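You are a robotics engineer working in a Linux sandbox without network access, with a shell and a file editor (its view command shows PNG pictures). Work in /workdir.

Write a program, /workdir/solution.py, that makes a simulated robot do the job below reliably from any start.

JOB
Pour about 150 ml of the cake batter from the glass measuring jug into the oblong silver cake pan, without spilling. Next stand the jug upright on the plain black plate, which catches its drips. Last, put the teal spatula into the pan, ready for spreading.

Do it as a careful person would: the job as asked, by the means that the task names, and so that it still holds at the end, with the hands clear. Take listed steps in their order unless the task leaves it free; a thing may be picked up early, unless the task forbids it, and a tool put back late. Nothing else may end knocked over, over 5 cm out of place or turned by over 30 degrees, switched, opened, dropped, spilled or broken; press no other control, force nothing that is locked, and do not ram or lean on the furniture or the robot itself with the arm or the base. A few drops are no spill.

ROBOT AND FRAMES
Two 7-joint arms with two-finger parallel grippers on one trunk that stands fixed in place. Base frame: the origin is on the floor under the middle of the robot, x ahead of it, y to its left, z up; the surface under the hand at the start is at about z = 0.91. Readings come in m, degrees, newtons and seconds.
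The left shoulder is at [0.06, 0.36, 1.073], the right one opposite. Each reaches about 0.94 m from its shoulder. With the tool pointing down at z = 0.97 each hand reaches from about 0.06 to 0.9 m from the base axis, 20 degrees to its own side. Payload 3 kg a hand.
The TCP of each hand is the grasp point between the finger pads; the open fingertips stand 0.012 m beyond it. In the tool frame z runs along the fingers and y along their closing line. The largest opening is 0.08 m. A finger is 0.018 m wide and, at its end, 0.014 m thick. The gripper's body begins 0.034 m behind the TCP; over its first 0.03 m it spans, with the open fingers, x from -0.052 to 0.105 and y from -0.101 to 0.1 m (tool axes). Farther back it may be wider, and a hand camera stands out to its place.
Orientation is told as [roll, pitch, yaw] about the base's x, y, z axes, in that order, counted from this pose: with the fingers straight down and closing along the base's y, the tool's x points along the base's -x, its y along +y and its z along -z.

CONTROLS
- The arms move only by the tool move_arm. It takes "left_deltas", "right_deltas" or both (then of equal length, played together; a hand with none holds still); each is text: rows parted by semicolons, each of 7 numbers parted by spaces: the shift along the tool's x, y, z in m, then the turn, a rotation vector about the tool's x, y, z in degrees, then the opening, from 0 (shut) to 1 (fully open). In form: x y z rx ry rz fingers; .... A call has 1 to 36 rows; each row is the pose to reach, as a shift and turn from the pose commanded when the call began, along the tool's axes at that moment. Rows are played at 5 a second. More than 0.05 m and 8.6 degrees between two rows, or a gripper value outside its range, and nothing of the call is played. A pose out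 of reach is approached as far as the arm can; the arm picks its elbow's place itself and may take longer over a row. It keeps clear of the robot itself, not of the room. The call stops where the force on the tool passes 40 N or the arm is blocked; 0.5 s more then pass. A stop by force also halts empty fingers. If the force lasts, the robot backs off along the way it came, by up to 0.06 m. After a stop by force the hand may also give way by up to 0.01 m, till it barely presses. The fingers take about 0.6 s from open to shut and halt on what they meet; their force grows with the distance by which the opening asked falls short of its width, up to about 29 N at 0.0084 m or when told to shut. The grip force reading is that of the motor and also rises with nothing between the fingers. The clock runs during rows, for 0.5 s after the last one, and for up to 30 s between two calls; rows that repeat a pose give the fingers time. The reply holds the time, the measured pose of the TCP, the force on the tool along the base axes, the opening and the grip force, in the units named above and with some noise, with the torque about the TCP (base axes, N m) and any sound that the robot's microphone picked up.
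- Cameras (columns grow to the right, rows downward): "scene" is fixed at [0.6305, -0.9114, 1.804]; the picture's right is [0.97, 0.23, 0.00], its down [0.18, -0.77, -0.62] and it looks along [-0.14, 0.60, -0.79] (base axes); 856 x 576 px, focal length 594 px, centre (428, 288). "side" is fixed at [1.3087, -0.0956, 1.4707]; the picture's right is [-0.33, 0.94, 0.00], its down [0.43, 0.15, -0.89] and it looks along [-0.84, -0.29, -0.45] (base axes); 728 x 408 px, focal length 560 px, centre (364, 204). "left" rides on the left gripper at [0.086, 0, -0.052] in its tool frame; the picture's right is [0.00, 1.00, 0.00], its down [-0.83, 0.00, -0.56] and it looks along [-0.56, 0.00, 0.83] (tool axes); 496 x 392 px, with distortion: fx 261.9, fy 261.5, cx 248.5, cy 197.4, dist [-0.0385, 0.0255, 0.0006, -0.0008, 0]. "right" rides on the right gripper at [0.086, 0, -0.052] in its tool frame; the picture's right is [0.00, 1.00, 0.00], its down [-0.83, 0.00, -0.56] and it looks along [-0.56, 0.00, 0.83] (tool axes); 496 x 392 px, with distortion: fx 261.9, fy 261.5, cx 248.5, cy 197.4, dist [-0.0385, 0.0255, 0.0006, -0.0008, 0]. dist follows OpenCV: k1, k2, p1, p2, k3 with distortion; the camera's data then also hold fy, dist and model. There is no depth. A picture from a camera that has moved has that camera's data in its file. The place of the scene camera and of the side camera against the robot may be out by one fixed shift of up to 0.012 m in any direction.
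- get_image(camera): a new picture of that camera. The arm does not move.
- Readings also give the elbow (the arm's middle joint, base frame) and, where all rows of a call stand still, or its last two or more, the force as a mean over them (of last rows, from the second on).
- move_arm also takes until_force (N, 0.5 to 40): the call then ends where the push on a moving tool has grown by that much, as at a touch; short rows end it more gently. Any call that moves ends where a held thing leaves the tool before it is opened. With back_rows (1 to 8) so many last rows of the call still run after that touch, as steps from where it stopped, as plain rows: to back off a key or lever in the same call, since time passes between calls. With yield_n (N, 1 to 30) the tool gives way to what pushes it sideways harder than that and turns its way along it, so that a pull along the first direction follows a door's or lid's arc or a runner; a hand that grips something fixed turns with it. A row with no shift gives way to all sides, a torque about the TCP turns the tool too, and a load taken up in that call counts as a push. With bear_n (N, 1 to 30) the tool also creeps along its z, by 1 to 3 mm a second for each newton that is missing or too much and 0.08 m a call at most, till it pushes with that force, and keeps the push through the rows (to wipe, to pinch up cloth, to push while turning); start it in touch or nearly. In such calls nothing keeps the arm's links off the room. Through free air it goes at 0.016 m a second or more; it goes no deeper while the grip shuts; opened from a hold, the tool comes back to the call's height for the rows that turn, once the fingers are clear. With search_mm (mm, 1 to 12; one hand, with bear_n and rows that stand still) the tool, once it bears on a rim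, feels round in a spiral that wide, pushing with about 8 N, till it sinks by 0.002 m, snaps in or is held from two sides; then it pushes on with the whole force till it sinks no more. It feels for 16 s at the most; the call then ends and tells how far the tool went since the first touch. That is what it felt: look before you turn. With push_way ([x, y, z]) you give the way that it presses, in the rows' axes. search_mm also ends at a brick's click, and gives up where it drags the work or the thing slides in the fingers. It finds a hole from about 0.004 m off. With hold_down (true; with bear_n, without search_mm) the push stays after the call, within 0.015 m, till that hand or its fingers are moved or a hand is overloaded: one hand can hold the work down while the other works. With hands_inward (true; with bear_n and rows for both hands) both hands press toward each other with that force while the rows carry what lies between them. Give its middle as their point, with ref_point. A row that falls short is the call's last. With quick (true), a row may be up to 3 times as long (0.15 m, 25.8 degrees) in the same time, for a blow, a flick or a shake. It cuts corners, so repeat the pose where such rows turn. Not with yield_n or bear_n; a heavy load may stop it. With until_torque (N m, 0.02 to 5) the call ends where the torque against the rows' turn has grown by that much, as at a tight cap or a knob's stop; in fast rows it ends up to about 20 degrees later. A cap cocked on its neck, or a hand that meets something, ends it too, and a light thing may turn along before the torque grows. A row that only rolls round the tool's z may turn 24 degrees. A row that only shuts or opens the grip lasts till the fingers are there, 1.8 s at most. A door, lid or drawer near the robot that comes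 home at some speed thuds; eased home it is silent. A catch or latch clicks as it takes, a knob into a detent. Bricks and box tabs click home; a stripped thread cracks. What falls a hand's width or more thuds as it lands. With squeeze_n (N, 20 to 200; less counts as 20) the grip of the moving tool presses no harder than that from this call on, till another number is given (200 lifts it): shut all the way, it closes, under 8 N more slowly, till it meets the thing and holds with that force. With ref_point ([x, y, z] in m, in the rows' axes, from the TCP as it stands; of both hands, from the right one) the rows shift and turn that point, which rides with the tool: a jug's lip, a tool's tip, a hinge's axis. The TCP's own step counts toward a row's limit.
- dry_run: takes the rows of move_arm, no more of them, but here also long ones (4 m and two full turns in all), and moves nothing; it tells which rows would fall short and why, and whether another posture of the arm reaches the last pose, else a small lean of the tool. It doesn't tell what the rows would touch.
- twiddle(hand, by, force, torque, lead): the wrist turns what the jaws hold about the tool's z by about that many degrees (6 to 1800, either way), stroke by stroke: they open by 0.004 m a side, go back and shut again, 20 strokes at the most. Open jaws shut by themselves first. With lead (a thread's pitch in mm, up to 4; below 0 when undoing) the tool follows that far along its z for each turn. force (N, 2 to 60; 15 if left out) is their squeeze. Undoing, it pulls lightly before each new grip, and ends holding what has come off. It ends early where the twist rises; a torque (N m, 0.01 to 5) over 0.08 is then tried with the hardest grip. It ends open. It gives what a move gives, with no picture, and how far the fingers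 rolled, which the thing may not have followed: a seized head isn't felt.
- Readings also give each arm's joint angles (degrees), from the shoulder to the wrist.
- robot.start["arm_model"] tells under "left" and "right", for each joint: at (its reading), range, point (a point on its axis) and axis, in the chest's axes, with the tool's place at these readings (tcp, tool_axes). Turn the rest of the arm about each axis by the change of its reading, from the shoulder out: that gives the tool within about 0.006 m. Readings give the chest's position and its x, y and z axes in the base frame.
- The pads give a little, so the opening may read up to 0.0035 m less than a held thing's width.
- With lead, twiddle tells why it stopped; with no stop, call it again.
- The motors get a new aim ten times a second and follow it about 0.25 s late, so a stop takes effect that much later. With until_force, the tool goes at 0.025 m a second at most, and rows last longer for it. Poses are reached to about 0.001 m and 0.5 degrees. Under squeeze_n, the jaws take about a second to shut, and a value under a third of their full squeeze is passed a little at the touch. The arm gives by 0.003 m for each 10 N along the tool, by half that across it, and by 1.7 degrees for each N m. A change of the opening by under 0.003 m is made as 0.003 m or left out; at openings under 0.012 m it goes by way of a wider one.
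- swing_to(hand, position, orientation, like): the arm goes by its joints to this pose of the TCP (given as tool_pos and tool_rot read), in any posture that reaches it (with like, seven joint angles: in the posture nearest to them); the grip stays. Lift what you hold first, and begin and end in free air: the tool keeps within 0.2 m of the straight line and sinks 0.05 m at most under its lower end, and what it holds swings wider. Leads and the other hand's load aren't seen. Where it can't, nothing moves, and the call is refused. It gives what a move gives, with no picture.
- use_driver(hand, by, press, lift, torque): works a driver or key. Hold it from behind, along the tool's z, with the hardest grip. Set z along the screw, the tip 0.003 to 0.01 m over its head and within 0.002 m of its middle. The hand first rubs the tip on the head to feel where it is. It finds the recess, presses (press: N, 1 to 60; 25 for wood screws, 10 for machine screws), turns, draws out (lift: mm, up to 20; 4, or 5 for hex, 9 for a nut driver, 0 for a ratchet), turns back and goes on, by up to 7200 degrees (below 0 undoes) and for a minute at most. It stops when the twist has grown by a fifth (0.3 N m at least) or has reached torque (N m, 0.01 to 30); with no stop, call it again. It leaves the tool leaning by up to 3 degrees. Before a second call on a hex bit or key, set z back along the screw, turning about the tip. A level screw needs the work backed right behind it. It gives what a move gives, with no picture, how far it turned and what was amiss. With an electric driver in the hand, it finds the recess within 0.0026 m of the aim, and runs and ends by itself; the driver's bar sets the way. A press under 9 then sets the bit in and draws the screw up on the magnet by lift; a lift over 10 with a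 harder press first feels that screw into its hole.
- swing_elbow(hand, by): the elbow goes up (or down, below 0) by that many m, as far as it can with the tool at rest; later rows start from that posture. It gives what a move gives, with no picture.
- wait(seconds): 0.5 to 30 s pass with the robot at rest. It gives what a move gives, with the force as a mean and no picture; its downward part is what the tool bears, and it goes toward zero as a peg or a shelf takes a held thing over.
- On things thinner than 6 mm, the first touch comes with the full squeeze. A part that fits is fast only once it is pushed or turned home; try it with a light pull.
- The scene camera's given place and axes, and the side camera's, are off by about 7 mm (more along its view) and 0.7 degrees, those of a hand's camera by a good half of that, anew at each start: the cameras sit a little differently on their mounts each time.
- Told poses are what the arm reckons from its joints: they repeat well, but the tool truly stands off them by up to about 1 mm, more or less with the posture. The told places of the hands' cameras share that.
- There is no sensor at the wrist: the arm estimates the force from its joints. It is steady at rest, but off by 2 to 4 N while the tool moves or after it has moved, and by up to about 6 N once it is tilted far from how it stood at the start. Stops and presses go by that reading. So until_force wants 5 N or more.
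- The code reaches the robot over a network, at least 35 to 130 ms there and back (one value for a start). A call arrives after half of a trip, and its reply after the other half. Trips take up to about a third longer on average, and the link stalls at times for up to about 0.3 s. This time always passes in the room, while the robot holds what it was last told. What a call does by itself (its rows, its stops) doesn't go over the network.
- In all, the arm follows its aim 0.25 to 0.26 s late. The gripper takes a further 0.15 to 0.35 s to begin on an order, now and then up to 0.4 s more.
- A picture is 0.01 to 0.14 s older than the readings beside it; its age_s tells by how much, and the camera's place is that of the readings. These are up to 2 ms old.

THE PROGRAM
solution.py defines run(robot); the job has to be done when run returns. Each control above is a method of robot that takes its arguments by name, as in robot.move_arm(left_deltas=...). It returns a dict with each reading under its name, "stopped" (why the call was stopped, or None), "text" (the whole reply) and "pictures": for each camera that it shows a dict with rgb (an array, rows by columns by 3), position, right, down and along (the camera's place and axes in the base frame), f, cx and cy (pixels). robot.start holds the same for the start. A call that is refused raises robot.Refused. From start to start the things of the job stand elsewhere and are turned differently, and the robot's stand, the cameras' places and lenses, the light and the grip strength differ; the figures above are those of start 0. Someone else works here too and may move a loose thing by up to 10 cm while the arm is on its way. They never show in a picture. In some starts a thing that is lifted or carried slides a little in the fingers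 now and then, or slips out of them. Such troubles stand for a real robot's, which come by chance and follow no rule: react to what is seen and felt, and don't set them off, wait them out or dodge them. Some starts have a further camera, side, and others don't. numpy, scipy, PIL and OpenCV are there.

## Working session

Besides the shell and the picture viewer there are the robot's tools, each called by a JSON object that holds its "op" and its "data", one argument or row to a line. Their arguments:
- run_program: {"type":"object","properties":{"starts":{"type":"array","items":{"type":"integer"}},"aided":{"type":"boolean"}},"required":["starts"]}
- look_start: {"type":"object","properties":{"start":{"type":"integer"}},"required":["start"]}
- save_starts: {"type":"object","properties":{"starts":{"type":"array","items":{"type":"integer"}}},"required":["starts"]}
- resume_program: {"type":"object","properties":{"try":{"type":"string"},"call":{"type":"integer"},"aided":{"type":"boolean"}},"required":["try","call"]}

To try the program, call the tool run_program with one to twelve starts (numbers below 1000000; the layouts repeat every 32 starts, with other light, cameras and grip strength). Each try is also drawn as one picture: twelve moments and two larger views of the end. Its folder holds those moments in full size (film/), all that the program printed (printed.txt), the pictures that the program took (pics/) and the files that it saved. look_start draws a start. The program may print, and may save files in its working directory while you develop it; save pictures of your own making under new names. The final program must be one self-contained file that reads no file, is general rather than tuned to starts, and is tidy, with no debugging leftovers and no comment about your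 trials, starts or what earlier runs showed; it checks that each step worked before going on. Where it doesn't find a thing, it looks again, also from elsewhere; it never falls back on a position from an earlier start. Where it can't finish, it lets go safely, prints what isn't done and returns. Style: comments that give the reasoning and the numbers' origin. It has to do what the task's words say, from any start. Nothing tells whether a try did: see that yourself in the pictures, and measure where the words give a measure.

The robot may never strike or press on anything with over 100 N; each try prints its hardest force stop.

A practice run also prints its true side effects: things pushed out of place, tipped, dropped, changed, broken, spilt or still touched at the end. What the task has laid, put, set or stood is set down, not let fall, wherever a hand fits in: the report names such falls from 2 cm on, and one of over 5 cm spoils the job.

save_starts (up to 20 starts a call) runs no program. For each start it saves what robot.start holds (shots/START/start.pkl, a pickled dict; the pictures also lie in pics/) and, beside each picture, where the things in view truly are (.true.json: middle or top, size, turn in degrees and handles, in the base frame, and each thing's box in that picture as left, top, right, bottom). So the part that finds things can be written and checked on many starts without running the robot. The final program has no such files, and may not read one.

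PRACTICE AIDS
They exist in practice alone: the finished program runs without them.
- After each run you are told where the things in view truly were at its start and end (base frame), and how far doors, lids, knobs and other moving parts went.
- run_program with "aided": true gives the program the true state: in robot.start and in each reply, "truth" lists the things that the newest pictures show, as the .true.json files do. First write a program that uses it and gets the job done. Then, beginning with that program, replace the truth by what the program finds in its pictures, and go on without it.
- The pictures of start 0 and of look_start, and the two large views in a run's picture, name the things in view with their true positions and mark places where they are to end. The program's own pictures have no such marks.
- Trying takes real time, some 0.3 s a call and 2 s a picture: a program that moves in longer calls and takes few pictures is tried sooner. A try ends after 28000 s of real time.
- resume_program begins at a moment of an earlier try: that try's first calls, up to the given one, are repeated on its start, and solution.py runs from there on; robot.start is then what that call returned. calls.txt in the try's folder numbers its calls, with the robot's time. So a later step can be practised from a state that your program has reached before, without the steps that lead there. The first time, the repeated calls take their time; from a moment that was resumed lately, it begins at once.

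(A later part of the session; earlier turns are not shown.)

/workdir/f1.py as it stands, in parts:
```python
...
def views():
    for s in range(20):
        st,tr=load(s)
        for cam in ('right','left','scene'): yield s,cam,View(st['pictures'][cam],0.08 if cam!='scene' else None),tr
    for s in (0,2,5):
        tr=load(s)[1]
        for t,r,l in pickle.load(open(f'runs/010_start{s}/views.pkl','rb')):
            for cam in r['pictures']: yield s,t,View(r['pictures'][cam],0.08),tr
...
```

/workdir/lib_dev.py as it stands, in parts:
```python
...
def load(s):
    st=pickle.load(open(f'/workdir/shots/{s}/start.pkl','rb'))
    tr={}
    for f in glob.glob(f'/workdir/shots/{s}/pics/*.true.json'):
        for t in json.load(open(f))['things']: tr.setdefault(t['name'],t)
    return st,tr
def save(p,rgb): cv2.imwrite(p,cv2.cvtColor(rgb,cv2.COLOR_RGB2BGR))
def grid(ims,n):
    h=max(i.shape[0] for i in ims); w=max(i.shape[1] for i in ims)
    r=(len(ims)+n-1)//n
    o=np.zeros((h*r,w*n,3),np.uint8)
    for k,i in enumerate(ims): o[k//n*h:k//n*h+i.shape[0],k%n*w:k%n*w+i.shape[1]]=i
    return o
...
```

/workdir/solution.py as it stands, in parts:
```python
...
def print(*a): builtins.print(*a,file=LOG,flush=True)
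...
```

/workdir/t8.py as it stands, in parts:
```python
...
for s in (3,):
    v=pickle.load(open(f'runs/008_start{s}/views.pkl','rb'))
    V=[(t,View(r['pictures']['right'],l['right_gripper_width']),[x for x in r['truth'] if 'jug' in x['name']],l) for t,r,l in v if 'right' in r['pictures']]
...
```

```bash
cd /workdir; cat src/c_jug.py src/d_things.py; cat f1.py lib_dev.py
```

```text
# ---------------------------------------------------------------- the jug

# The jug's frame: origin under the middle of its foot, x toward the spout, z up.  Its wall is a cone.
JUG_FLARE = 0.125                       # growth of the radius with height
JUG_OUTER, JUG_INNER = 0.0472, 0.0435   # the wall's radii, carried down to z = 0
JUG_FLOOR = 0.005
JUG_LIP = np.array([0.071, 0.0, 0.108])

# Clear glass hardly shows, so the jug is tracked by its two red scales.  For each: its bearing from
# the spout, the heights of its long and short bars, and its lettering as boxes (from and to in degrees
# beside the spine, middle height and half height in mm).
JUG_SCALES = (
    (-49.4, (24.6, 41.6, 56.1, 70.2), (16.5, 33.8, 49.2, 63.1),
     [(-14.6, 15.0, 88.6, 6.5), (-24.0, -18.4, 70.2, 5.3), (-41.4, -38.4, 56.1, 5.3), (-33.4, -18.4, 56.1, 5.3),
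      (-21.4, -18.0, 41.6, 5.3), (-34.2, -18.8, 24.6, 5.3)]
     + [(a, b, z, 4.0) for z in (56.1, 70.2) for a, b in ((20.4, 27.8), (30.8, 39.4))]
     + [(a, b, z, 4.0) for z in (24.6, 41.6) for a, b in ((21.4, 26.2), (29.2, 38.0))]),
    (108.2, (20.0, 35.2, 48.8, 61.0, 72.8), (12.0, 27.8, 42.2, 55.0, 67.0),
     [(-7.8, 8.4, 87.0, 6.2), (-34.5, -17.8, 20.0, 5.6)]
     + [(-38.2, -17.4, z, 5.6) for z in (35.2, 48.8, 61.0, 72.8)]
     + [(a, b, z, 4.0) for z in (48.8, 61.0, 72.8) for a, b in ((20.0, 27.8), (30.0, 38.8))]
     + [(a, b, z, 4.0) for z in (20.0, 35.2) for a, b in ((20.6, 25.4), (28.0, 37.0))]))


def jug_ink():
    """The red print as points 0.5 mm apart: their places, outward normals and inked areas."""
    bearing, z = np.meshgrid(np.arange(-180, 180, 0.5), np.arange(5, 100, 0.5))
    ink = np.zeros_like(z)
    for spine, long_bars, short_bars, letters in JUG_SCALES:
        strokes = ([(-15.3, 15.3, h, 1.8) for h in long_bars] + [(-9.3, 9.3, h, 1.1) for h in short_bars]
                   + [(-1.1, 1.1, 45.0, 33.0)])
        for boxes, cover in ((letters, 0.75), (strokes, 1.0)):
            for a, b, h, half in boxes:
                inside = (bearing >= spine + a) & (bearing <= spine + b)
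                ink = np.maximum(ink, cover * inside * np.clip((half - abs(z - h)) / 0.5 + 0.5, 0, 1))
    bearing, z, ink = np.radians(bearing[ink > 0]), z[ink > 0] / 1000, ink[ink > 0]
    radius = JUG_OUTER + JUG_FLARE * z
    normals = np.c_[np.cos(bearing), np.sin(bearing), np.full_like(z, -JUG_FLARE)]
    return np.c_[normals[:, :2] * radius[:, None], z], normals, ink * radius * np.radians(0.5) * 0.0005


INK_POINTS, INK_NORMALS, INK_AREAS = jug_ink()


def volume(depth):
    """What the jug holds when the batter stands at this height on its axis."""
    cube = lambda z: (JUG_INNER + JUG_FLARE * z) ** 3
    return 1e6 * np.pi * (cube(depth) - cube(JUG_FLOOR)) / (3 * JUG_FLARE)


def redness(view):
    return (view.rgb[..., 0] - view.rgb[..., 1]) / (view.grey + 20)


def ink_in_view(view, jug, depth, every=1):
    """Pixels and projected areas of the ink that the batter doesn't hide; which of it is on the near wall."""
    points = jug(INK_POINTS[::every])
    sight = view.pose.p - points
    facing = np.sum(sight * (INK_NORMALS[::every] @ jug.R.T), axis=1)
    shown = (facing > 0) | (points[:, 2] > jug((0, 0, depth))[2])
    distance = np.maximum(-sight @ view.pose.R[:, 2], 0.02)
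    area = INK_AREAS[::every] * every * shown * np.abs(facing) * view.focal[0] ** 2 / distance ** 3
    return view.project(points), area, facing > 0


class PrintMatch:
    """Compares a view with the print as it would look, both cut to detail of the strokes' size."""

    def __init__(self, view, jug, depth, sigma):
        self.view, self.depth, self.sigma = view, depth, sigma
        pixels = ink_in_view(view, jug, depth, 7)[0]
        size = np.array(view.grey.shape[::-1])
        self.corner = np.clip(pixels.min(axis=0) - 25, 0, size - 8).astype(int)
        far = np.clip(pixels.max(axis=0) + 25, self.corner + 8, size).astype(int)
        window = np.s_[self.corner[1]:far[1], self.corner[0]:far[0]]
        self.clear = view.clear[window]
        self.seen = self.detail(blur(redness(view)[window], sigma))
        self.used = (blur(sum(self.draw(jug)), 2 + sigma) > 0.03) & (self.clear > 0)

    def detail(self, image):
        wide = 3 + 2 * self.sigma
        return image - blur(image * self.clear, wide) / (blur(self.clear, wide) + 1e-6)

    def draw(self, jug):
        """The share of each pixel that ink covers, on the near and on the far wall."""
        pixels, area, near = ink_in_view(self.view, jug, self.depth)
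        height, width = self.clear.shape
        pixels = pixels - self.corner
        inside = np.all((pixels >= 0) & (pixels < (width - 1, height - 1)), axis=1)
        cell, part = pixels[inside].astype(int), pixels[inside] % 1
        index = (near[inside] * height + cell[:, 1]) * width + cell[:, 0]
        total = sum(np.bincount(index + dx + dy * width,
                                area[inside] * abs(1 - dx - part[:, 0]) * abs(1 - dy - part[:, 1]), 2 * height * width)
                    for dx in (0, 1) for dy in (0, 1))
        return total.reshape(2, height, width).astype(np.float32)

    def compare(self, jug):
        """The misfit at each pixel, and the share of the view's detail that the print explains."""
        seen = self.seen[self.used]
        if len(seen) < 100:
            return np.zeros(len(seen)), 0.0
        # The camera smears colour by about a pixel.  Far ink is paler, so each wall gets its own gain.
        drawn = np.array([self.detail(blur(wall, np.hypot(self.sigma, 1.0)))[self.used] for wall in self.draw(jug)])
        gains = np.maximum(np.linalg.solve(drawn @ drawn.T + 1e-2 * np.eye(2), drawn @ seen), 0)
        misfit = (seen - gains @ drawn) / seen.std()
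        return misfit, 1 - np.mean(misfit ** 2)


def fit_print(views, place, depth, spread, sigmas=(2.5, 0.7)):
    """Lay the print onto the views.  place(step, view) is the jug's pose for a step from the first guess,
    spread how large that step's parts may be expected to be.  Gives the step and the match (0 to 1)."""
    spread = np.array(spread)
    step, match = np.zeros(len(spread)), 0.0
    for sigma in sigmas:
        matches = [PrintMatch(view, place(step * spread, view), depth, sigma) for view in views]

        def misfit(x):
            # Neighbouring pixels err alike, so about 100 of them count as one measurement.
            return np.concatenate([0.1 * m.compare(place(x * spread, m.view))[0] for m in matches] + [x])

        def slopes(x):
            here = misfit(x)
            return np.array([(misfit(x + 0.02 * e) - here) / 0.02 for e in np.eye(len(x))]).T

        step = least_squares(misfit, step, slopes, loss='soft_l1', f_scale=0.3, max_nfev=10, xtol=1e-3, ftol=1e-4).x
        match = np.mean([m.compare(place(step * spread, m.view))[1] for m in matches])
    return step * spread, match


def wall_cut(depth, slope, bearing):
    """Where the surface z = depth + slope * x meets the inner wall, in the jug's frame."""
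    rise = slope * np.cos(bearing)
    z = (depth + JUG_INNER * rise) / (1 - JUG_FLARE * rise)
    radius = JUG_INNER + JUG_FLARE * z
    return np.stack([radius * np.cos(bearing), radius * np.sin(bearing), z], axis=-1)


def edge_contrast(view, jug, depths, slope):
    """For each bearing and depth: how much brighter the view is inside the batter's edge than outside,
    and whether that counts.  It doesn't on the near side, where the surface meets the batter's own flank."""
    bearing = np.radians(np.arange(0, 360, 3.0))[:, None]
    local = wall_cut(depths, slope, bearing)
    edge, out = jug(local), np.stack([np.cos(bearing), np.sin(bearing), 0 * bearing], axis=-1) @ jug.R.T
    sight = edge - view.pose.p
    pixel = np.linalg.norm(sight, axis=-1, keepdims=True) / view.focal[0]
    # Green tells pale batter from the red print as well as from a dark ground.
    green = np.log(blur(view.rgb[..., 1], 0.6) + 15)
    inner, outer = edge - 1.3 * pixel * out, edge + 1.3 * pixel * out
    counts = view.sees(inner) & view.sees(outer) & (np.sum(sight * out, axis=-1) > 0) & (local[..., 2] > JUG_FLOOR)
    return (view.sample(green, inner) - view.sample(green, outer)) * counts, counts


def read_surface(views, jug, slopes=(0.0,), low=0.007, high=0.080):
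    """The batter's height on the jug's axis, its slope toward the spout, and the share of its edge that shows."""
    depths, best = np.arange(low, high, 0.0002), (-np.inf,)
    for slope in slopes:
        contrast, counts = map(np.concatenate, zip(*[edge_contrast(view, jug, depths, slope) for view in views]))
        score = blur((np.tanh(contrast / 0.25).sum(axis=0) / (counts.sum(axis=0) + 20))[None], 1.5)[0]
        k = score.argmax()
        best = max(best, (score[k], depths[k], slope, np.sum(contrast[:, k] > 0.04) / (counts[:, k].sum() + 1)))
    return best[1:]


# ---------------------------------------------------------------- pan, plate and spatula

ANYWHERE = ((0.68, -0.25), 0.5)         # middle and half width of the square that the right hand can work in

# The pan's frame: origin in the middle of the rim, x along its length.
PAN_RIM = Shape(0.169, 0.119, 0.024)
PAN_RIM_Z = 0.981                       # it stands on the hob
PAN_DEPTH = 0.055

PLATE = circle(0.099)
PLATE_RIM_Z, PLATE_WELL_Z = 0.929, 0.919


def spot_pan(view, middle, half):
    """The pan is smooth inside a sharp rim.  Gives how well the best place fits that, and the pan's pose."""
    plan, best = Plan(view, middle, half, PAN_RIM_Z, 0.004), (-np.inf, None)
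    for yaw in np.arange(-90, 90, 4.0):
        rim, share = plan.mean(view.edges, PAN_RIM, -0.003, 0.003, yaw)
        wall = plan.mean(view.edges, PAN_RIM, -0.016, -0.007, yaw)[0]
        inside = plan.mean(view.edges, PAN_RIM, -1, -0.007, yaw)[0]
        score, place = plan.peaks((rim - wall - inside) * (share > 0.55))[0]
        if score > best[0]:
            best = score, level_pose(*place, yaw)
    return best


def spot_plate(view, middle, half):
    """The plate is a disc that is darker and smoother than the granite round it."""
    plan = Plan(view, middle, half, PLATE_RIM_Z, 0.002)
    rough_out, share = plan.mean(view.edges, PLATE, 0.0, 0.012)
    rough_in = plan.mean(view.edges, PLATE, -1, -0.004)[0]
    light_out = plan.mean(view.light, PLATE, 0.001, 0.010)[0]
    light_in = plan.mean(view.light, PLATE, -0.010, -0.001)[0]
    light_all = plan.mean(view.light, PLATE, -1, -0.001)[0]
    darker = np.maximum(light_out - np.maximum(light_in, light_all), 0)
    return plan.peaks(np.sqrt(darker * np.maximum(rough_out - rough_in, 0)) * (share > 0.35))[0]


def spot_batter(view, middle, half, count):
    """Places that may be the jug's: its batter is a pale, fairly smooth disc about 0.04 m over the counter."""
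    plan, disc = Plan(view, middle, half, COUNTER_Z + 0.04, 0.002), circle(0.0485)
    inside, share = plan.mean(view.light, disc, -0.012, -0.002)
    whole = plan.mean(view.light, disc, -1, -0.002)[0]
    outside = plan.mean(view.light, disc, 0.002, 0.012)[0]
    rough = plan.mean(view.edges, disc, -1, -0.004)[0]
    return plan.peaks((np.minimum(inside, whole) - outside) * np.maximum(0.7 - rough, 0) * (share > 0.7), count)
import time,pickle,sys
from sol import *
from lib_dev import load
np.set_printoptions(precision=0,suppress=True,linewidth=200)
def views():
    for s in range(20):
        st,tr=load(s)
        for cam in ('right','left','scene'): yield s,cam,View(st['pictures'][cam],0.08 if cam!='scene' else None),tr
    for s in (0,2,5):
        tr=load(s)[1]
        for t,r,l in pickle.load(open(f'runs/010_start{s}/views.pkl','rb')):
            for cam in r['pictures']: yield s,t,View(r['pictures'][cam],0.08),tr
if __name__=='__main__':
  for s,cam,w,tr in views():
    if cam not in sys.argv[1:]: continue
    t0=time.time()
    a,P=spot_pan(w,*ANYWHERE); t1=time.time(); b,p=spot_plate(w,*ANYWHERE); J=spot_batter(w,*ANYWHERE,2)
    j=tr['glass measuring jug']; ax=j['centre']+turn('z',j['yaw'])@[0.0168,0,0]
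    print(s,cam,'pan %.2f'%a,(P.p-tr['oblong cake pan']['centre'])[:2]*1000,round(P.yaw),'| plate %.2f'%b,(p-tr['side plate']['centre'])[:2]*1000,'| jug',*['%.2f %s'%(c,(q-ax)[:2]*1000) for c,q in J],'%.1f %.1f'%(t1-t0,time.time()-t1))
import pickle, json, numpy as np, cv2, glob
def load(s):
    st=pickle.load(open(f'/workdir/shots/{s}/start.pkl','rb'))
    tr={}
    for f in glob.glob(f'/workdir/shots/{s}/pics/*.true.json'):
        for t in json.load(open(f))['things']: tr.setdefault(t['name'],t)
    return st,tr
def save(p,rgb): cv2.imwrite(p,cv2.cvtColor(rgb,cv2.COLOR_RGB2BGR))
def grid(ims,n):
    h=max(i.shape[0] for i in ims); w=max(i.shape[1] for i in ims)
    r=(len(ims)+n-1)//n
    o=np.zeros((h*r,w*n,3),np.uint8)
    for k,i in enumerate(ims): o[k//n*h:k//n*h+i.shape[0],k%n*w:k%n*w+i.shape[1]]=i
    return o
from scipy.spatial.transform import Rotation as Rot
from scipy.optimize import least_squares
class Cam:
    def __init__(s,p,corr=None):
        s.pic=p; s.rgb=p['rgb']
        A=np.array([p['right'],p['down'],p['along']],float).T
        u,_,vt=np.linalg.svd(A); s.R0=u@vt; s.p0=np.array(p['position'],float)
        s.fx=p['f']; s.fy=p.get('fy',p['f']); s.cx=p['cx']; s.cy=p['cy']; s.d=np.array(p.get('dist',[0]*5),float)
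        s.K=np.array([[s.fx,0,s.cx],[0,s.fy,s.cy],[0,0,1]])
        s.set(np.zeros(6) if corr is None else corr)
    def set(s,c):
        s.p=s.p0+s.R0@c[:3]; s.R=s.R0@Rot.from_rotvec(c[3:6]).as_matrix()
    def proj(s,P):
        q=(np.asarray(P,float)-s.p)@s.R
        z=np.maximum(q[...,2],1e-4); x=q[...,0]/z; y=q[...,1]/z
        k1,k2,p1,p2,k3=s.d; r2=x*x+y*y; f=1+r2*(k1+r2*(k2+r2*k3))
        return np.stack([s.fx*(x*f+2*p1*x*y+p2*(r2+2*x*x))+s.cx,s.fy*(y*f+p1*(r2+2*y*y)+2*p2*x*y)+s.cy],-1)
    def rays(s,uv):
        n=cv2.undistortPoints(np.asarray(uv,float).reshape(-1,1,2),s.K,s.d).reshape(-1,2)
        d=np.c_[n,np.ones(len(n))]@s.R.T
        return d/np.linalg.norm(d,axis=1,keepdims=True)
    def hit(s,uv,z):
        d=s.rays(uv); return s.p+d*((z-s.p[2])/d[:,2])[:,None]
    def sample(s,P,img=None,interp=cv2.INTER_LINEAR):
        uv=s.proj(P).astype(np.float32)
        return cv2.remap(s.rgb if img is None else img,uv[...,0],uv[...,1],interp)
def plane(x0,x1,y0,y1,z,res):
    X,Y=np.meshgrid(np.arange(x0,x1,res),np.arange(y0,y1,res),indexing='ij')
    return np.stack([X,Y,np.full_like(X,z)],-1)
def handeye(cams,c,z=0.91,free_z=True,half=0.22):
    res=0.001
    G=plane(c[0]-half,c[0]+half,c[1]-half,c[1]+half,z,res)
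    sift=cv2.SIFT_create(1500)
    F=[]
    for cam in cams:
        cam.set(np.zeros(6))
        im=cv2.cvtColor(cam.sample(G),cv2.COLOR_RGB2GRAY)
        k,d=sift.detectAndCompute(im,None)
        pt=np.array([q.pt for q in k]); P=np.c_[c[0]-half+pt[:,1]*res,c[1]-half+pt[:,0]*res,np.full(len(pt),z)]
        F.append((P,d,cam.proj(P)))
    M=[]
    for i in range(len(cams)):
        for j in range(i+1,len(cams)):
            ms=cv2.BFMatcher().knnMatch(F[i][1],F[j][1],k=2)
            g=[(m.queryIdx,m.trainIdx) for m,n in ms if m.distance<.7*n.distance and np.linalg.norm(F[i][0][m.queryIdx]-F[j][0][m.trainIdx])<0.02]
            if len(g)>8:
                g=np.array(g); M.append((i,j,F[i][2][g[:,0]],F[j][2][g[:,1]]))
    def f(x):
        for cam in cams: cam.set(x[:6])
        zz=z+x[6]*free_z
        return np.concatenate([(cams[i].hit(a,zz)-cams[j].hit(b,zz))[:,:2].ravel()*1000 for i,j,a,b in M]+[x[:3]/0.004,x[3:6]/0.007,x[6:]/0.003])
    r=least_squares(f,np.zeros(7),loss='cauchy',f_scale=0.5,x_scale=0.001)
    f(r.x)
    return r.x,np.median(np.abs(r.fun)),sum(len(m[2]) for m in M)
```

```bash
cd /workdir; cat base_exp.py; cat t6.py; cat viz.py
```

```text
import numpy as np, cv2, pickle, json
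from scipy.spatial.transform import Rotation as Rot, Slerp
R0=np.diag([-1.,1,-1])
CAM_T=np.array([0.086,0,-0.052])
def rz(a): return Rot.from_euler('z',a,degrees=True).as_matrix()
def ry(a): return Rot.from_euler('y',a,degrees=True).as_matrix()
def rx(a): return Rot.from_euler('x',a,degrees=True).as_matrix()
class Arm:
    def __init__(s,robot,side):
        s.robot=robot; s.side=side; s.last=robot.start; s.grip=1.0 if robot.start[side+'_gripper_width']>0.07 else 0.0; s.sync()
    def meas(s):
        return np.array(s.last[s.side+'_tool_pos']),Rot.from_euler('xyz',s.last[s.side+'_tool_rot'],degrees=True).as_matrix()@R0
    def sync(s): s.p,s.R=s.meas()
    def play(s,poses,grip=None,**kw):
        if grip is not None: s.grip=grip
        for i in range(0,len(poses),36):
            ch=poses[i:i+36]
            rows=['%.5f %.5f %.5f %.3f %.3f %.3f %.4f'%(*(s.R.T@(p-s.p)),*Rot.from_matrix(s.R.T@R).as_rotvec(degrees=True),s.grip) for p,R in ch]
            s.last=s.robot.move_arm(**{s.side+'_deltas':';'.join(rows)},**kw)
            if s.last['stopped']:
                print('STOP',s.last['stopped']); s.sync(); return s.last
            s.p,s.R=ch[-1]
        return s.last
    def line(s,p,R=None,v=0.035,w=6,p0=None,Ra=None):
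        p=np.array(p,float); R=s.R if R is None else R
        p0=s.p if p0 is None else p0; Ra=s.R if Ra is None else Ra
        rv=Rot.from_matrix(R@Ra.T).as_rotvec()
        n=int(max(1,np.ceil(np.linalg.norm(p-p0)/v),np.ceil(np.degrees(np.linalg.norm(rv))/w)))
        return [(p0+(p-p0)*k/n,Rot.from_rotvec(rv*k/n).as_matrix()@Ra) for k in range(1,n+1)]
    def go(s,p,R=None,v=0.035,w=6,grip=None,hold=1,**kw):
        L=s.line(p,R,v,w); L+= [L[-1]]*hold
        return s.play(L,grip,**kw)
    def show(s,tag=''):
        l=s.last; k=s.side
        print(tag,l['time'],l[k+'_tool_pos'],l[k+'_tool_rot'],'F',l[k+'_wrist_force'],'T',l[k+'_ft_torque'],'w',l[k+'_gripper_width'],l[k+'_grip_force'],'q',l[k+'_joint angles'])
def thing(r,name):
    for t in r['truth']:
        if t['name']==name: return t
LOG=open('log.txt','w')
import builtins
def print(*a): builtins.print(*a,file=LOG,flush=True)
import pickle,sys,time
from viz import *
np.set_printoptions(precision=1,suppress=True,linewidth=150)
def edge(w,c,z,r1=0.088):
    th=np.radians(np.arange(0,360,4.)); rs=np.arange(0.008,r1,0.0003); c=np.array(c,float)
    g=np.log(blur(w.rgb[...,0],0.6)+15)
    for it in range(4):
        P=np.stack([c[0]+rs*np.cos(th)[:,None],c[1]+rs*np.sin(th)[:,None],z+0*rs*th[:,None]],-1)
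        d=-np.gradient(blur(w.sample(g,P),1.5),axis=1)
        k,_=peak(d); r=rs[0]+k*0.0003; E=c+r[:,None]*np.c_[np.cos(th),np.sin(th)]
        f=least_squares(lambda x:np.linalg.norm(E-x[:2],axis=1)-x[2],np.r_[c,np.median(r)],loss='cauchy',f_scale=0.001); c=f.x[:2]
    return f.x,np.median(abs(f.fun))
def vol(d,sl):
    x,y=np.meshgrid(np.arange(-.06,.06,.001),np.arange(-.06,.06,.001)); r=np.hypot(x,y)
    return np.maximum(0,d+sl*x-np.maximum(JUG_FLOOR,(r-JUG_INNER)/JUG_FLARE)).sum()
if __name__=='__main__':
  ims=[]
  for s in (1,3):
    v=pickle.load(open(f'runs/007_start{s}/views.pkl','rb'))
    V=[(t,View(r['pictures']['right'],l['right_gripper_width']),[x for x in r['truth'] if 'jug' in x['name']],l) for t,r,l in v if 'right' in r['pictures']]
    side={t:View(r['pictures']['side']) for t,r,l in v if 'side' in r['pictures']}
    pan=np.array([x for r in v for x in r[1]['truth'] if 'cake' in x['name']][0]['centre'])
    looks=[x[1] for x in V if x[0]=='look0']; j=V[0][2][0]
    mount,e=calibrate_mount(looks,j['centre'])
    for x in V: x[1].correct(mount)
    d=0.04
    for th in (0,54,58,61,64,69):
        L=[x for x in V if x[0]=='look%d'%th]; looks=[x[1] for x in L]; j=L[0][2][0]
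        J=level_pose(*j['centre'][:2],0.91,j['yaw'])@Pose((0.0168,0,0))
        pl=lambda st,view=None:J.nudged(np.r_[st[:2],0,0,0,st[2]])
        st,m=fit_print(looks,pl,d,(0.004,0.004,0.05)); J0=pl(st); d,sl,q=read_surface(looks,J0,np.arange(-0.04,0.6,0.02),low=0.0)
        if th==0: V0=vol(d,sl)
        R=[edge(x[1],pan[:2],0.929)[0]*1000 for x in V if x[0]=='pan%d'%th]
        print(s,th,'m %.2f d %.1f sl %.2f q %.2f V %.0f out %.0f'%(m,d*1000,sl,q,vol(d,sl),V0-vol(d,sl)),[(r-np.r_[pan[:2]*1000,0]) for r in R], R and R[0][2]**2/(V0-vol(d,sl)))
        if th: print('      side', np.array([edge(side['t%d_%d'%(th,k)],pan[:2]+[.008,-.012],0.929,R[0][2]/1000+.008)[0][2]*1000 for k in range(5)]))
        w=looks[1]; c=w.project(J0((0,0,0.05))).astype(int)
        ims.append(overlay(w,J0,d,crop=(c[0]-80,c[1]-90,c[0]+80,c[1]+70),slope=sl,k=2.4,text=f'{s} {th}'))
  save('pics/a.png',grid(ims,4))
from sol import *
from lib_dev import save,grid
def overlay(w,J,d,crop=None,k=2.4,text='',slope=0):
    x0,y0,x1,y1=crop or (0,80,260,392)
    im=cv2.resize(np.clip(w.rgb[y0:y1,x0:x1]*1.25,0,255).astype(np.uint8),None,fx=k,fy=k,interpolation=cv2.INTER_CUBIC)
    f=lambda uv:((uv-(x0,y0)+0.5)*k-0.5)
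    for spine,lb,sb,letters in JUG_SCALES:
        for a,b,h,half in letters+[(-15.3,15.3,h,1.8) for h in lb]:
            A=np.radians(spine+np.r_[np.linspace(a,b,5),np.linspace(b,a,5)]); z=np.r_[[h-half]*5,[h+half]*5]/1000; r=JUG_OUTER+JUG_FLARE*z
            cv2.polylines(im,[(f(w.project(J(np.c_[r*np.cos(A),r*np.sin(A),z])))*16).astype(np.int32)],True,(0,255,255),1,cv2.LINE_AA,4)
    for p in f(w.project(J(wall_cut(d,slope,np.radians(np.arange(0,360,6.)))))): cv2.circle(im,(int(p[0]),int(p[1])),1,(0,0,255),-1)
    cv2.putText(im,text,(5,20),0,.6,(255,255,0),2)
    return im
```

```bash
cd /workdir; cat > g1.py <<'E'
import pickle
from lib_dev import *
ims=[]
for s in (0,2,5):
    for t,r,l in pickle.load(open(f'runs/010_start{s}/views.pkl','rb')):
        for cam in r['pictures']:
            if t in('survey','pan','plate','spatula'):
                im=r['pictures'][cam]['rgb'].copy(); cv2.putText(im,f'{s} {t}',(5,20),0,.6,(255,255,0),2); ims.append(im)
save('pics/a.png',grid(ims,4))
E
python g1.py
```

```text
(no output)
```

View /workdir/pics/a.png

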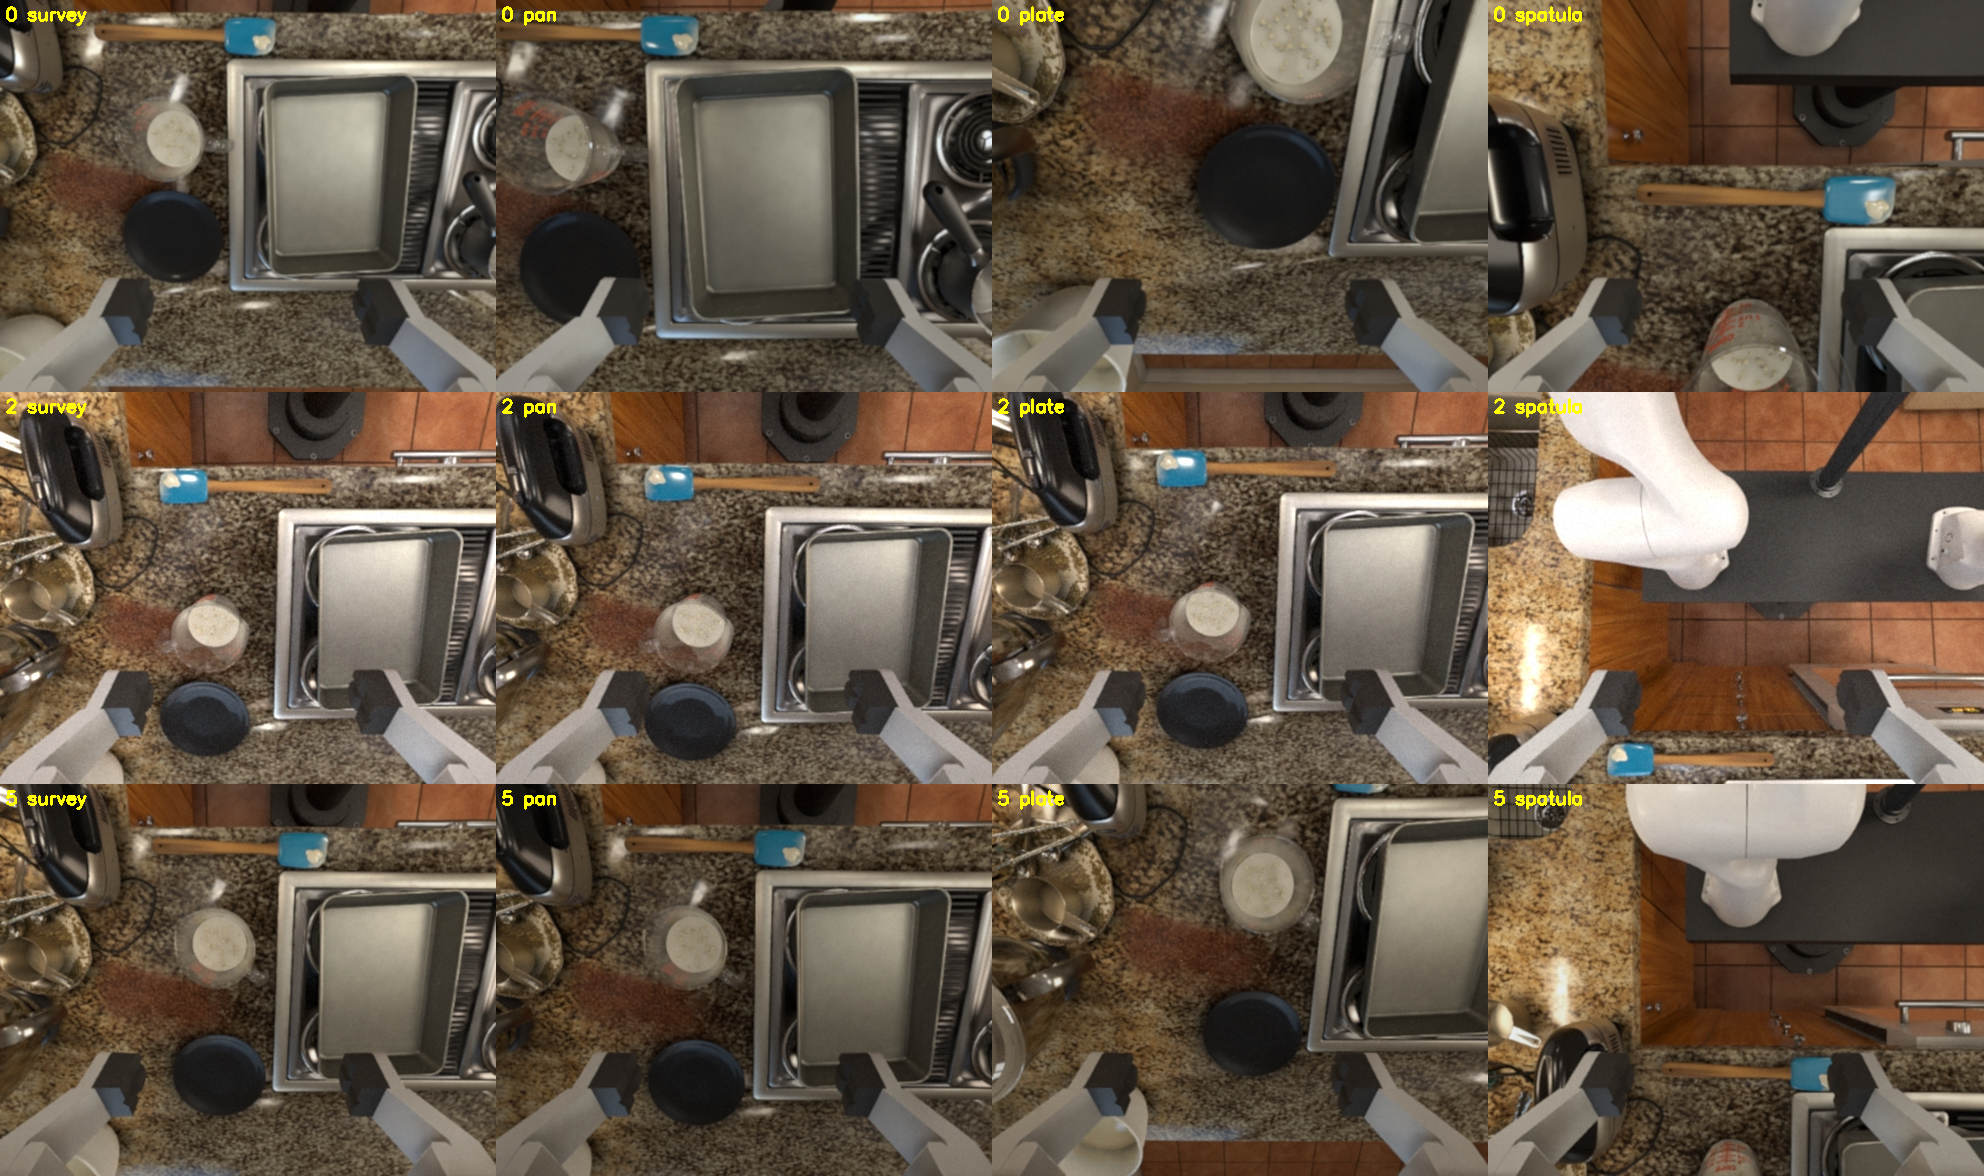

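```bash
cd /workdir; ls runs/008_start1 runs/008_start1/film runs/009_start1 runs/011_start2; cat > g1.py <<'E'
import pickle
from lib_dev import *
ims=[]
v=pickle.load(open(f'runs/008_start1/views.pkl','rb'))
print([(t,list(r['pictures'])) for t,r,l in v])
for s in (0,2,5):
    for t,r,l in pickle.load(open(f'runs/010_start{s}/views.pkl','rb')):
        for cam in r['pictures']:
            if t in('watch',):
                im=r['pictures'][cam]['rgb'].copy(); cv2.putText(im,f'{s} {t}',(5,20),0,.6,(255,255,0),2); ims.append(im); print(r['pictures'][cam]['position'])
save('pics/a.png',grid(ims,3))
E
python g1.py; cat runs/011_start2/log.txt | cut -c1-260 | head -40; cat solution.py | tail -40
```

```text
runs/008_start1:
calls.txt
film
film.png
log.txt
pics
printed.txt
solution.py
views.pkl

runs/008_start1/film:
00_0s.png
01_11s.png
02_30s.png
03_48s.png
04_61s.png
05_78s.png
06_92s.png
07_109s.png
08_128s.png
09_145s.png
10_171s.png
11_190s.png

runs/009_start1:
calls.txt
film
film.png
log.txt
pics
printed.txt
solution.py
views.pkl

runs/011_start2:
calls.txt
film
film.png
log.txt
pics
printed.txt
solution.py
[('look0', ['right']), ('look0', ['right']), ('look0', ['right']), ('look0', ['right']), ('look0', ['right']), ('look0', ['right']), ('at', ['right']), ('shut', ['right']), ('pre', ['right']), ('t65_0', ['scene']), ('t65_0', ['side']), ('t65_1', ['scene']), ('t65_1', ['side']), ('t65_2', ['scene']), ('t65_2', ['side']), ('up65', ['right']), ('t72_0', ['scene']), ('t72_0', ['side']), ('t72_1', ['scene']), ('t72_1', ['side']), ('t72_2', ['scene']), ('t72_2', ['side']), ('up72', ['right']), ('t82_0', ['scene']), ('t82_0', ['side']), ('t82_1', ['scene']), ('t82_1', ['side']), ('t82_2', ['scene']), ('t82_2', ['side']), ('up82', ['right']), ('down', ['right']), ('look1',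 ['right']), ('look1', ['right']), ('look1', ['right']), ('look1', ['right']), ('look1', ['right']), ('look1', ['right']), ('pan', ['right']), ('pan', ['right'])]
[ 0.2836 -0.0813  1.231 ]
[0.3846 0.0186 1.2306]
[0.3342 0.0176 1.2315]
1 -100 (0.56, -0.18)
    1 [15.8, 13.3, 19.3, 91.1, -7.9, 79.9, 46.4] [0.1961, -0.293, 1.3621] []
    45 [6.9, -4.6, 15.5, 113.1, 41.4, 55.5, 13.1] [0.1109, -0.332, 1.394] []
    70 [5.8, -9.7, 7.6, 124.4, 74.6, 60.0, -15.0] [0.0859, -0.3461, 1.3981] []
    90 [3.6, -10.4, 0.1, 131.2, 91.7, 74.9, -30.4] [0.084, -0.358, 1.399] []
    110 [0.9, -6.4, -6.6, 136.2, 103.0, 95.0, -40.1] [0.106, -0.369, 1.3959] []
1 -100 (0.66, -0.08)
    1 [30.6, 48.4, 9.9, 34.4, -10.4, 100.7, 45.8] [0.3022, -0.2, 1.2221] []
    45 [7.1, 17.0, 22.6, 88.0, 30.0, 54.3, 24.3] [0.2199, -0.3078, 1.3529] []
    70 [-4.7, 9.6, 26.9, 103.3, 69.5, 51.2, -8.3] [0.1879, -0.333, 1.372] []
    90 [-11.8, 6.9, 25.5, 111.5, 93.7, 65.2, -28.0] [0.1771, -0.348, 1.3778] []
    110 [-17.1, 8.6, 23.2, 118.4, 108.6, 84.4, -39.5] [0.1859, -0.365, 1.3739] []
1 -100 (0.66, -0.18)
    1 [22.8, 33.0, 9.3, 61.0, -9.0, 89.9, 40.6] [0.2768, -0.2551, 1.2938] []
    45 [3.5, 13.0, 17.2, 92.2, 35.1, 59.3, 15.3] [0.2058, -0.327, 1.363] []
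    70 [-5.5, 7.6, 17.7, 104.8, 68.9, 60.9, -11.8] [0.182, -0.3472, 1.3761] []
    90 [-11.7, 6.5, 15.4, 111.7, 89.3, 74.2, -27.3] [0.1769, -0.362, 1.3781] []
    110 [-17.0, 10.0, 13.2, 116.5, 102.8, 92.4, -36.6] [0.1941, -0.3808, 1.37] []
1 -125 (0.56, -0.18)
    1 [18.1, 22.7, 12.8, 77.0, -7.2, 86.0, 65.9] [0.241, -0.2819, 1.3329] []
    45 [9.5, -2.6, 13.7, 113.9, 33.0, 39.0, 37.5] [0.1219, -0.3301, 1.3921] []
    70 [13.6, -11.4, 7.4, 127.4, 83.5, 31.4, -8.0] [0.0751, -0.345, 1.3989] []
    90 [12.8, -18.0, 0.5, 137.5, 112.5, 46.0, -35.8] [0.041, -0.364, 1.399] []
    110 [11.3, -20.8, -7.3, 148.6, 125.4, 68.9, -50.5] [0.027, -0.377, 1.3969] []
1 -125 (0.66, -0.08)
    1 [25.4, 46.8, 9.4, 35.5, -8.6, 101.6, 65.7] [0.3129, -0.2251, 1.23] []
    45 [7.9, 9.4, 18.4, 98.9, 26.0, 39.1, 44.5] [0.1838, -0.317, 1.3718] []
    70 [2.6, -0.1, 21.5, 114.3, 83.3, 28.0, -6.1] [0.134, -0.326, 1.389] []
    90 [-0.1, -7.5, 16.8, 125.3, 117.1, 44.0, -36.8] [0.0969, -0.336, 1.3971] []
    110 [-2.2, -10.5, 11.0, 137.7, 132.6, 69.3, -51.1] [0.0829, -0.345, 1.398] []
1 -125 (0.66, -0.18)
    1 [19.5, 47.8, 12.1, 35.3, -11.1, 101.6, 61.3] [0.3261, -0.247, 1.2262] []
    45 [-1.6, 11.4, 22.7, 97.1, 26.4, 42.0, 39.4] [0.1981, -0.3319, 1.3681] []
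    70 [-9.4, 2.0, 26.5, 112.7, 79.4, 33.7, -6.5] [0.149, -0.3369, 1.3859] []
    90 [-12.8, -4.6, 22.0, 123.3, 110.9, 49.7, -34.1] [0.1171, -0.341, 1.394] []
    110 [-15.3, -6.5, 16.4, 134.3, 126.2, 73.3, -47.5] [0.1071, -0.3491, 1.3961] []
-1 -130 (0.56, -0.18)
    1 [18.3, 23.3, 11.2, 76.2, -6.4, 85.5, -110.7] [0.2439, -0.2819, 1.3312] []
    45 [10.3, -2.5, 12.8, 114.7, 30.0, 35.5, -136.3] [0.1219, -0.3299, 1.3919] []
    70 [16.2, -11.2, 6.5, 127.6, 86.5, 25.0, -187.8] [0.0759, -0.346, 1.399] []
        return s.last
    def line(s,p,R=None,v=0.035,w=6,p0=None,Ra=None):
        p=np.array(p,float); R=s.R if R is None else R
        p0=s.p if p0 is None else p0; Ra=s.R if Ra is None else Ra
        rv=Rot.from_matrix(R@Ra.T).as_rotvec()
        n=int(max(1,np.ceil(np.linalg.norm(p-p0)/v),np.ceil(np.degrees(np.linalg.norm(rv))/w)))
        return [(p0+(p-p0)*k/n,Rot.from_rotvec(rv*k/n).as_matrix()@Ra) for k in range(1,n+1)]
    def go(s,p,R=None,v=0.035,w=6,grip=None,hold=1,**kw):
        L=s.line(p,R,v,w); L+= [L[-1]]*hold
        return s.play(L,grip,**kw)
    def show(s,tag=''):
        l=s.last; k=s.side
        print(tag,l['time'],l[k+'_tool_pos'],l[k+'_tool_rot'],'F',l[k+'_wrist_force'],'T',l[k+'_ft_torque'],'w',l[k+'_gripper_width'],l[k+'_grip_force'],'q',l[k+'_joint angles'])
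def thing(r,name):
    for t in r['truth']:
        if t['name']==name: return t
LOG=open('log.txt','w')
import builtins
def print(*a): builtins.print(*a,file=LOG,flush=True)
def run(robot):
    a=Arm(robot,'right'); l=Arm(robot,'left')
    l.go([0.42,0.3,1.3])
    g=np.array([-0.076,0,0.077]); LIP=np.array([0.071,0,0.108])
    def pose(at,phi,sg,th):
        J=rz(phi)@ry(th); t=np.radians(th); G=ry(-6)@rz(90*sg)@R0
        lip=np.r_[at,1.06+max(0.0,0.108*np.cos(t)-0.025*np.sin(t))]
        return lip+J@(g-LIP),J@G
    yaw=0
    for sg,phi in ((1,-100),(1,-125),(-1,-130),(-1,-105)):
      for at in ((0.56,-0.18),(0.66,-0.08),(0.66,-0.18)):
        a.go([0.55,-0.2,1.2],rz(yaw)@R0); y1=phi+90*sg+(360 if sg<0 else 0)
        for y in np.linspace(yaw,y1,3): a.go(a.p,rz(y)@R0)
        yaw=y1
        a.go(*pose(at,phi,sg,0)); print(sg,phi,at); t0=0
        for th in (1,45,70,90,110):
            r=a.play([pose(at,phi,sg,t) for t in np.linspace(t0,th,12)[1:]]); t0=th
            bad=[x for x in r['text'].split('\n') if 'reach' in x or 'short' in x]
            print('   ',th,r['right_joint angles'],r['right_elbow'],bad)
            if bad: a.sync(); break
        a.go(*pose(at,phi,sg,t0/2)); a.sync(); a.go(*pose(at,phi,sg,0)); a.sync()
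```

View /workdir/pics/a.png

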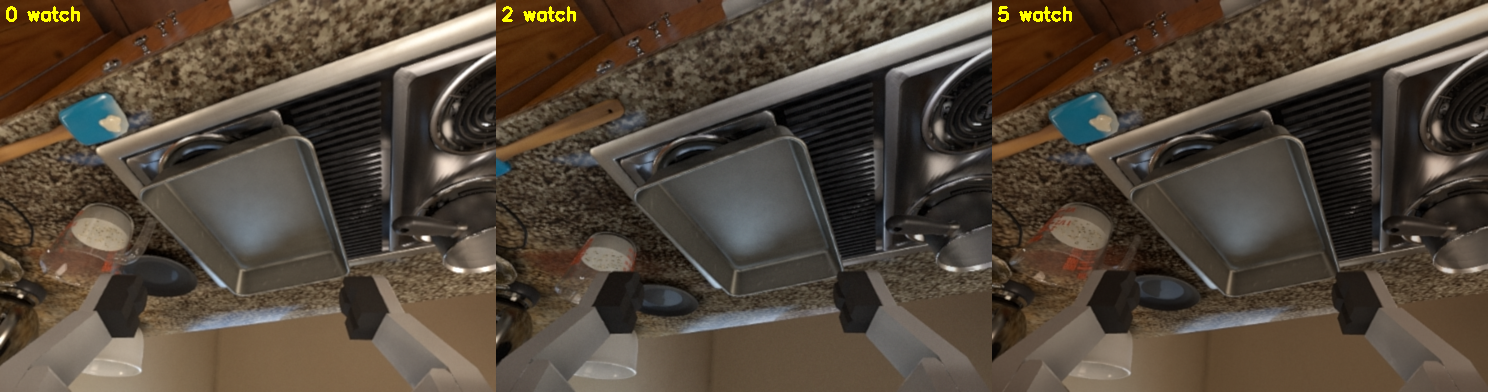

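```bash
cd /workdir; cat > g1.py <<'E'
import pickle
from lib_dev import *
ims=[]
for s in (1,3):
  v=pickle.load(open(f'runs/008_start{s}/views.pkl','rb'))
  sc=[(t,r['pictures']['scene']['rgb']) for t,r,l in v if 'scene' in r['pictures']]
  for t,im in [sc[0],sc[len(sc)//2],sc[-1]]:
    im=cv2.resize(im[60:360,380:760],None,fx=1.6,fy=1.6); cv2.putText(im,f'{s} {t}',(5,20),0,.6,(255,255,0),2); ims.append(im)
save('pics/a.png',grid(ims,3))
E
python g1.py; sed -n '/^def run/,$p' runs/008_start1/solution.py
```

```text
def run(robot):
    try: exp(robot)
    finally: pickle.dump(out,open('views.pkl','wb'))
out=[]
def exp(robot):
    a=Arm(robot,'right'); l=Arm(robot,'left')
    def pic(tag,cam='right'):
        r=robot.get_image(camera=cam); out.append((tag,r,a.last))
        j=thing(r,'glass measuring jug')
        if j:
            p,R=a.meas(); print('   ',tag,'in hand',np.round(R.T@(j['centre']-p)*1000,1),'tilt',j['tilt'],'hand',np.round(np.degrees(np.arcsin(R[2,1])),1),'w',a.last['right_gripper_width'],a.last['right_grip_force'],a.last['right_wrist_force'][2])
        return r
    j=thing(robot.start,'glass measuring jug'); pan=np.array(thing(robot.start,'oblong cake pan')['centre'])
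    first=j['yaw']>-85
    slant,z0=6,0.075
    l.go([0.45,0.25,1.3])
    def looks(tag,ax):
      for yaw,pitch,d in [(-60,-10,0.24),(0,-20,0.22),(0,25,0.24),(60,-15,.24),(120,-5,.24),(60,0,.24)]:
        R=rz(yaw)@ry(pitch)@R0
        p=ax+[0,0,0.07]-R@np.array([-0.56,0,0.83])*d-R@CAM_T
        a.go(p,R); r=robot.get_image(camera='right'); out.append((tag,r,a.last))
      return thing(r,'glass measuring jug')
    G=ry(-slant)@rz(90)@R0; g=np.array([-0.076,0,z0])
    LIP=np.array([0.071,0,0.108])
    off=[-0.07,0.0,0]
    def pose(th):
        J=rz(-87)@ry(th); t=np.radians(th)
        lip=np.r_[pan[:2],0.995+max(0.0,0.108*np.cos(t)-0.025*np.sin(t))]+off
        return lip+J@(g-LIP),J@G
    def tilt(t0,t1,w=2.5):
        n=int(np.ceil(abs(t1-t0)/w)); r=a.play([pose(t) for t in np.linspace(t0,t1,n+1)[1:]]+[pose(t1)])
        if r['stopped']: pic('stopped'); raise SystemExit
    ax=np.r_[j['centre'][:2],0.91]+rz(j['yaw'])@[0.0168,0,0]
    j=looks('look0',ax)
    Rj=rz(j['yaw'])
    R=Rj@G; p=ax+Rj@g
    a.go(p-R[:,2]*0.05+[0,0,0.07],R,grip=1)
    a.go(p-R[:,2]*0.05,R)
    a.go(p,R,v=0.01); pic('at')
    a.go(p,R,grip=0,hold=6); pic('shut')
    a.go(p+[0,0,0.02],R,v=0.004); a.go(p+[0,0,0.11],R,v=0.012)
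    a.go(*pose(0),v=0.015); pic('pre')
    if first:
      for th,o in ((65,[-0.07,0,0]),(72,[0.09,0,0]),(82,[0.09,0,0.04])):
        off=o; a.go(*pose(0),v=0.015)
        tilt(0,th-10); tilt(th-10,th,1.0)
        for k in range(3):
            pic('t%d_%d'%(th,k),'scene'); pic('t%d_%d'%(th,k),'side'); a.last=robot.wait(seconds=4)
        tilt(th,0); a.last=robot.wait(seconds=1); pic('up%d'%th)
    else:
      off=[0,0,0.02]; a.go(*pose(0),v=0.015); tilt(0,55); t0=55
      for th in (60,63,66,68,70,72,75,80,90):
        tilt(t0,th,1.0); t0=th; a.last=robot.wait(seconds=3)
        pic('t%d'%th,'scene'); pic('t%d'%th,'side')
      tilt(th,0)
    a.go(p+[0,0,0.11],R,v=0.015); a.go(p+[0,0,0.02],R,v=0.01)
    a.go(p-[0,0,0.01],R,v=0.002,until_force=5); a.go(a.p-[0,0,0.002],a.R); pic('down')
    a.go(a.p,a.R,grip=1,hold=6); a.go(a.p-R[:,2]*0.08,v=0.015)
    looks('look1',ax)
    for yaw,pitch,d in [(0,0,0.3),(0,25,0.3)]:
        R=rz(yaw)@ry(pitch)@R0
        a.go(pan-R@np.array([-0.56,0,0.83])*d-R@CAM_T,R); pic('pan')
```

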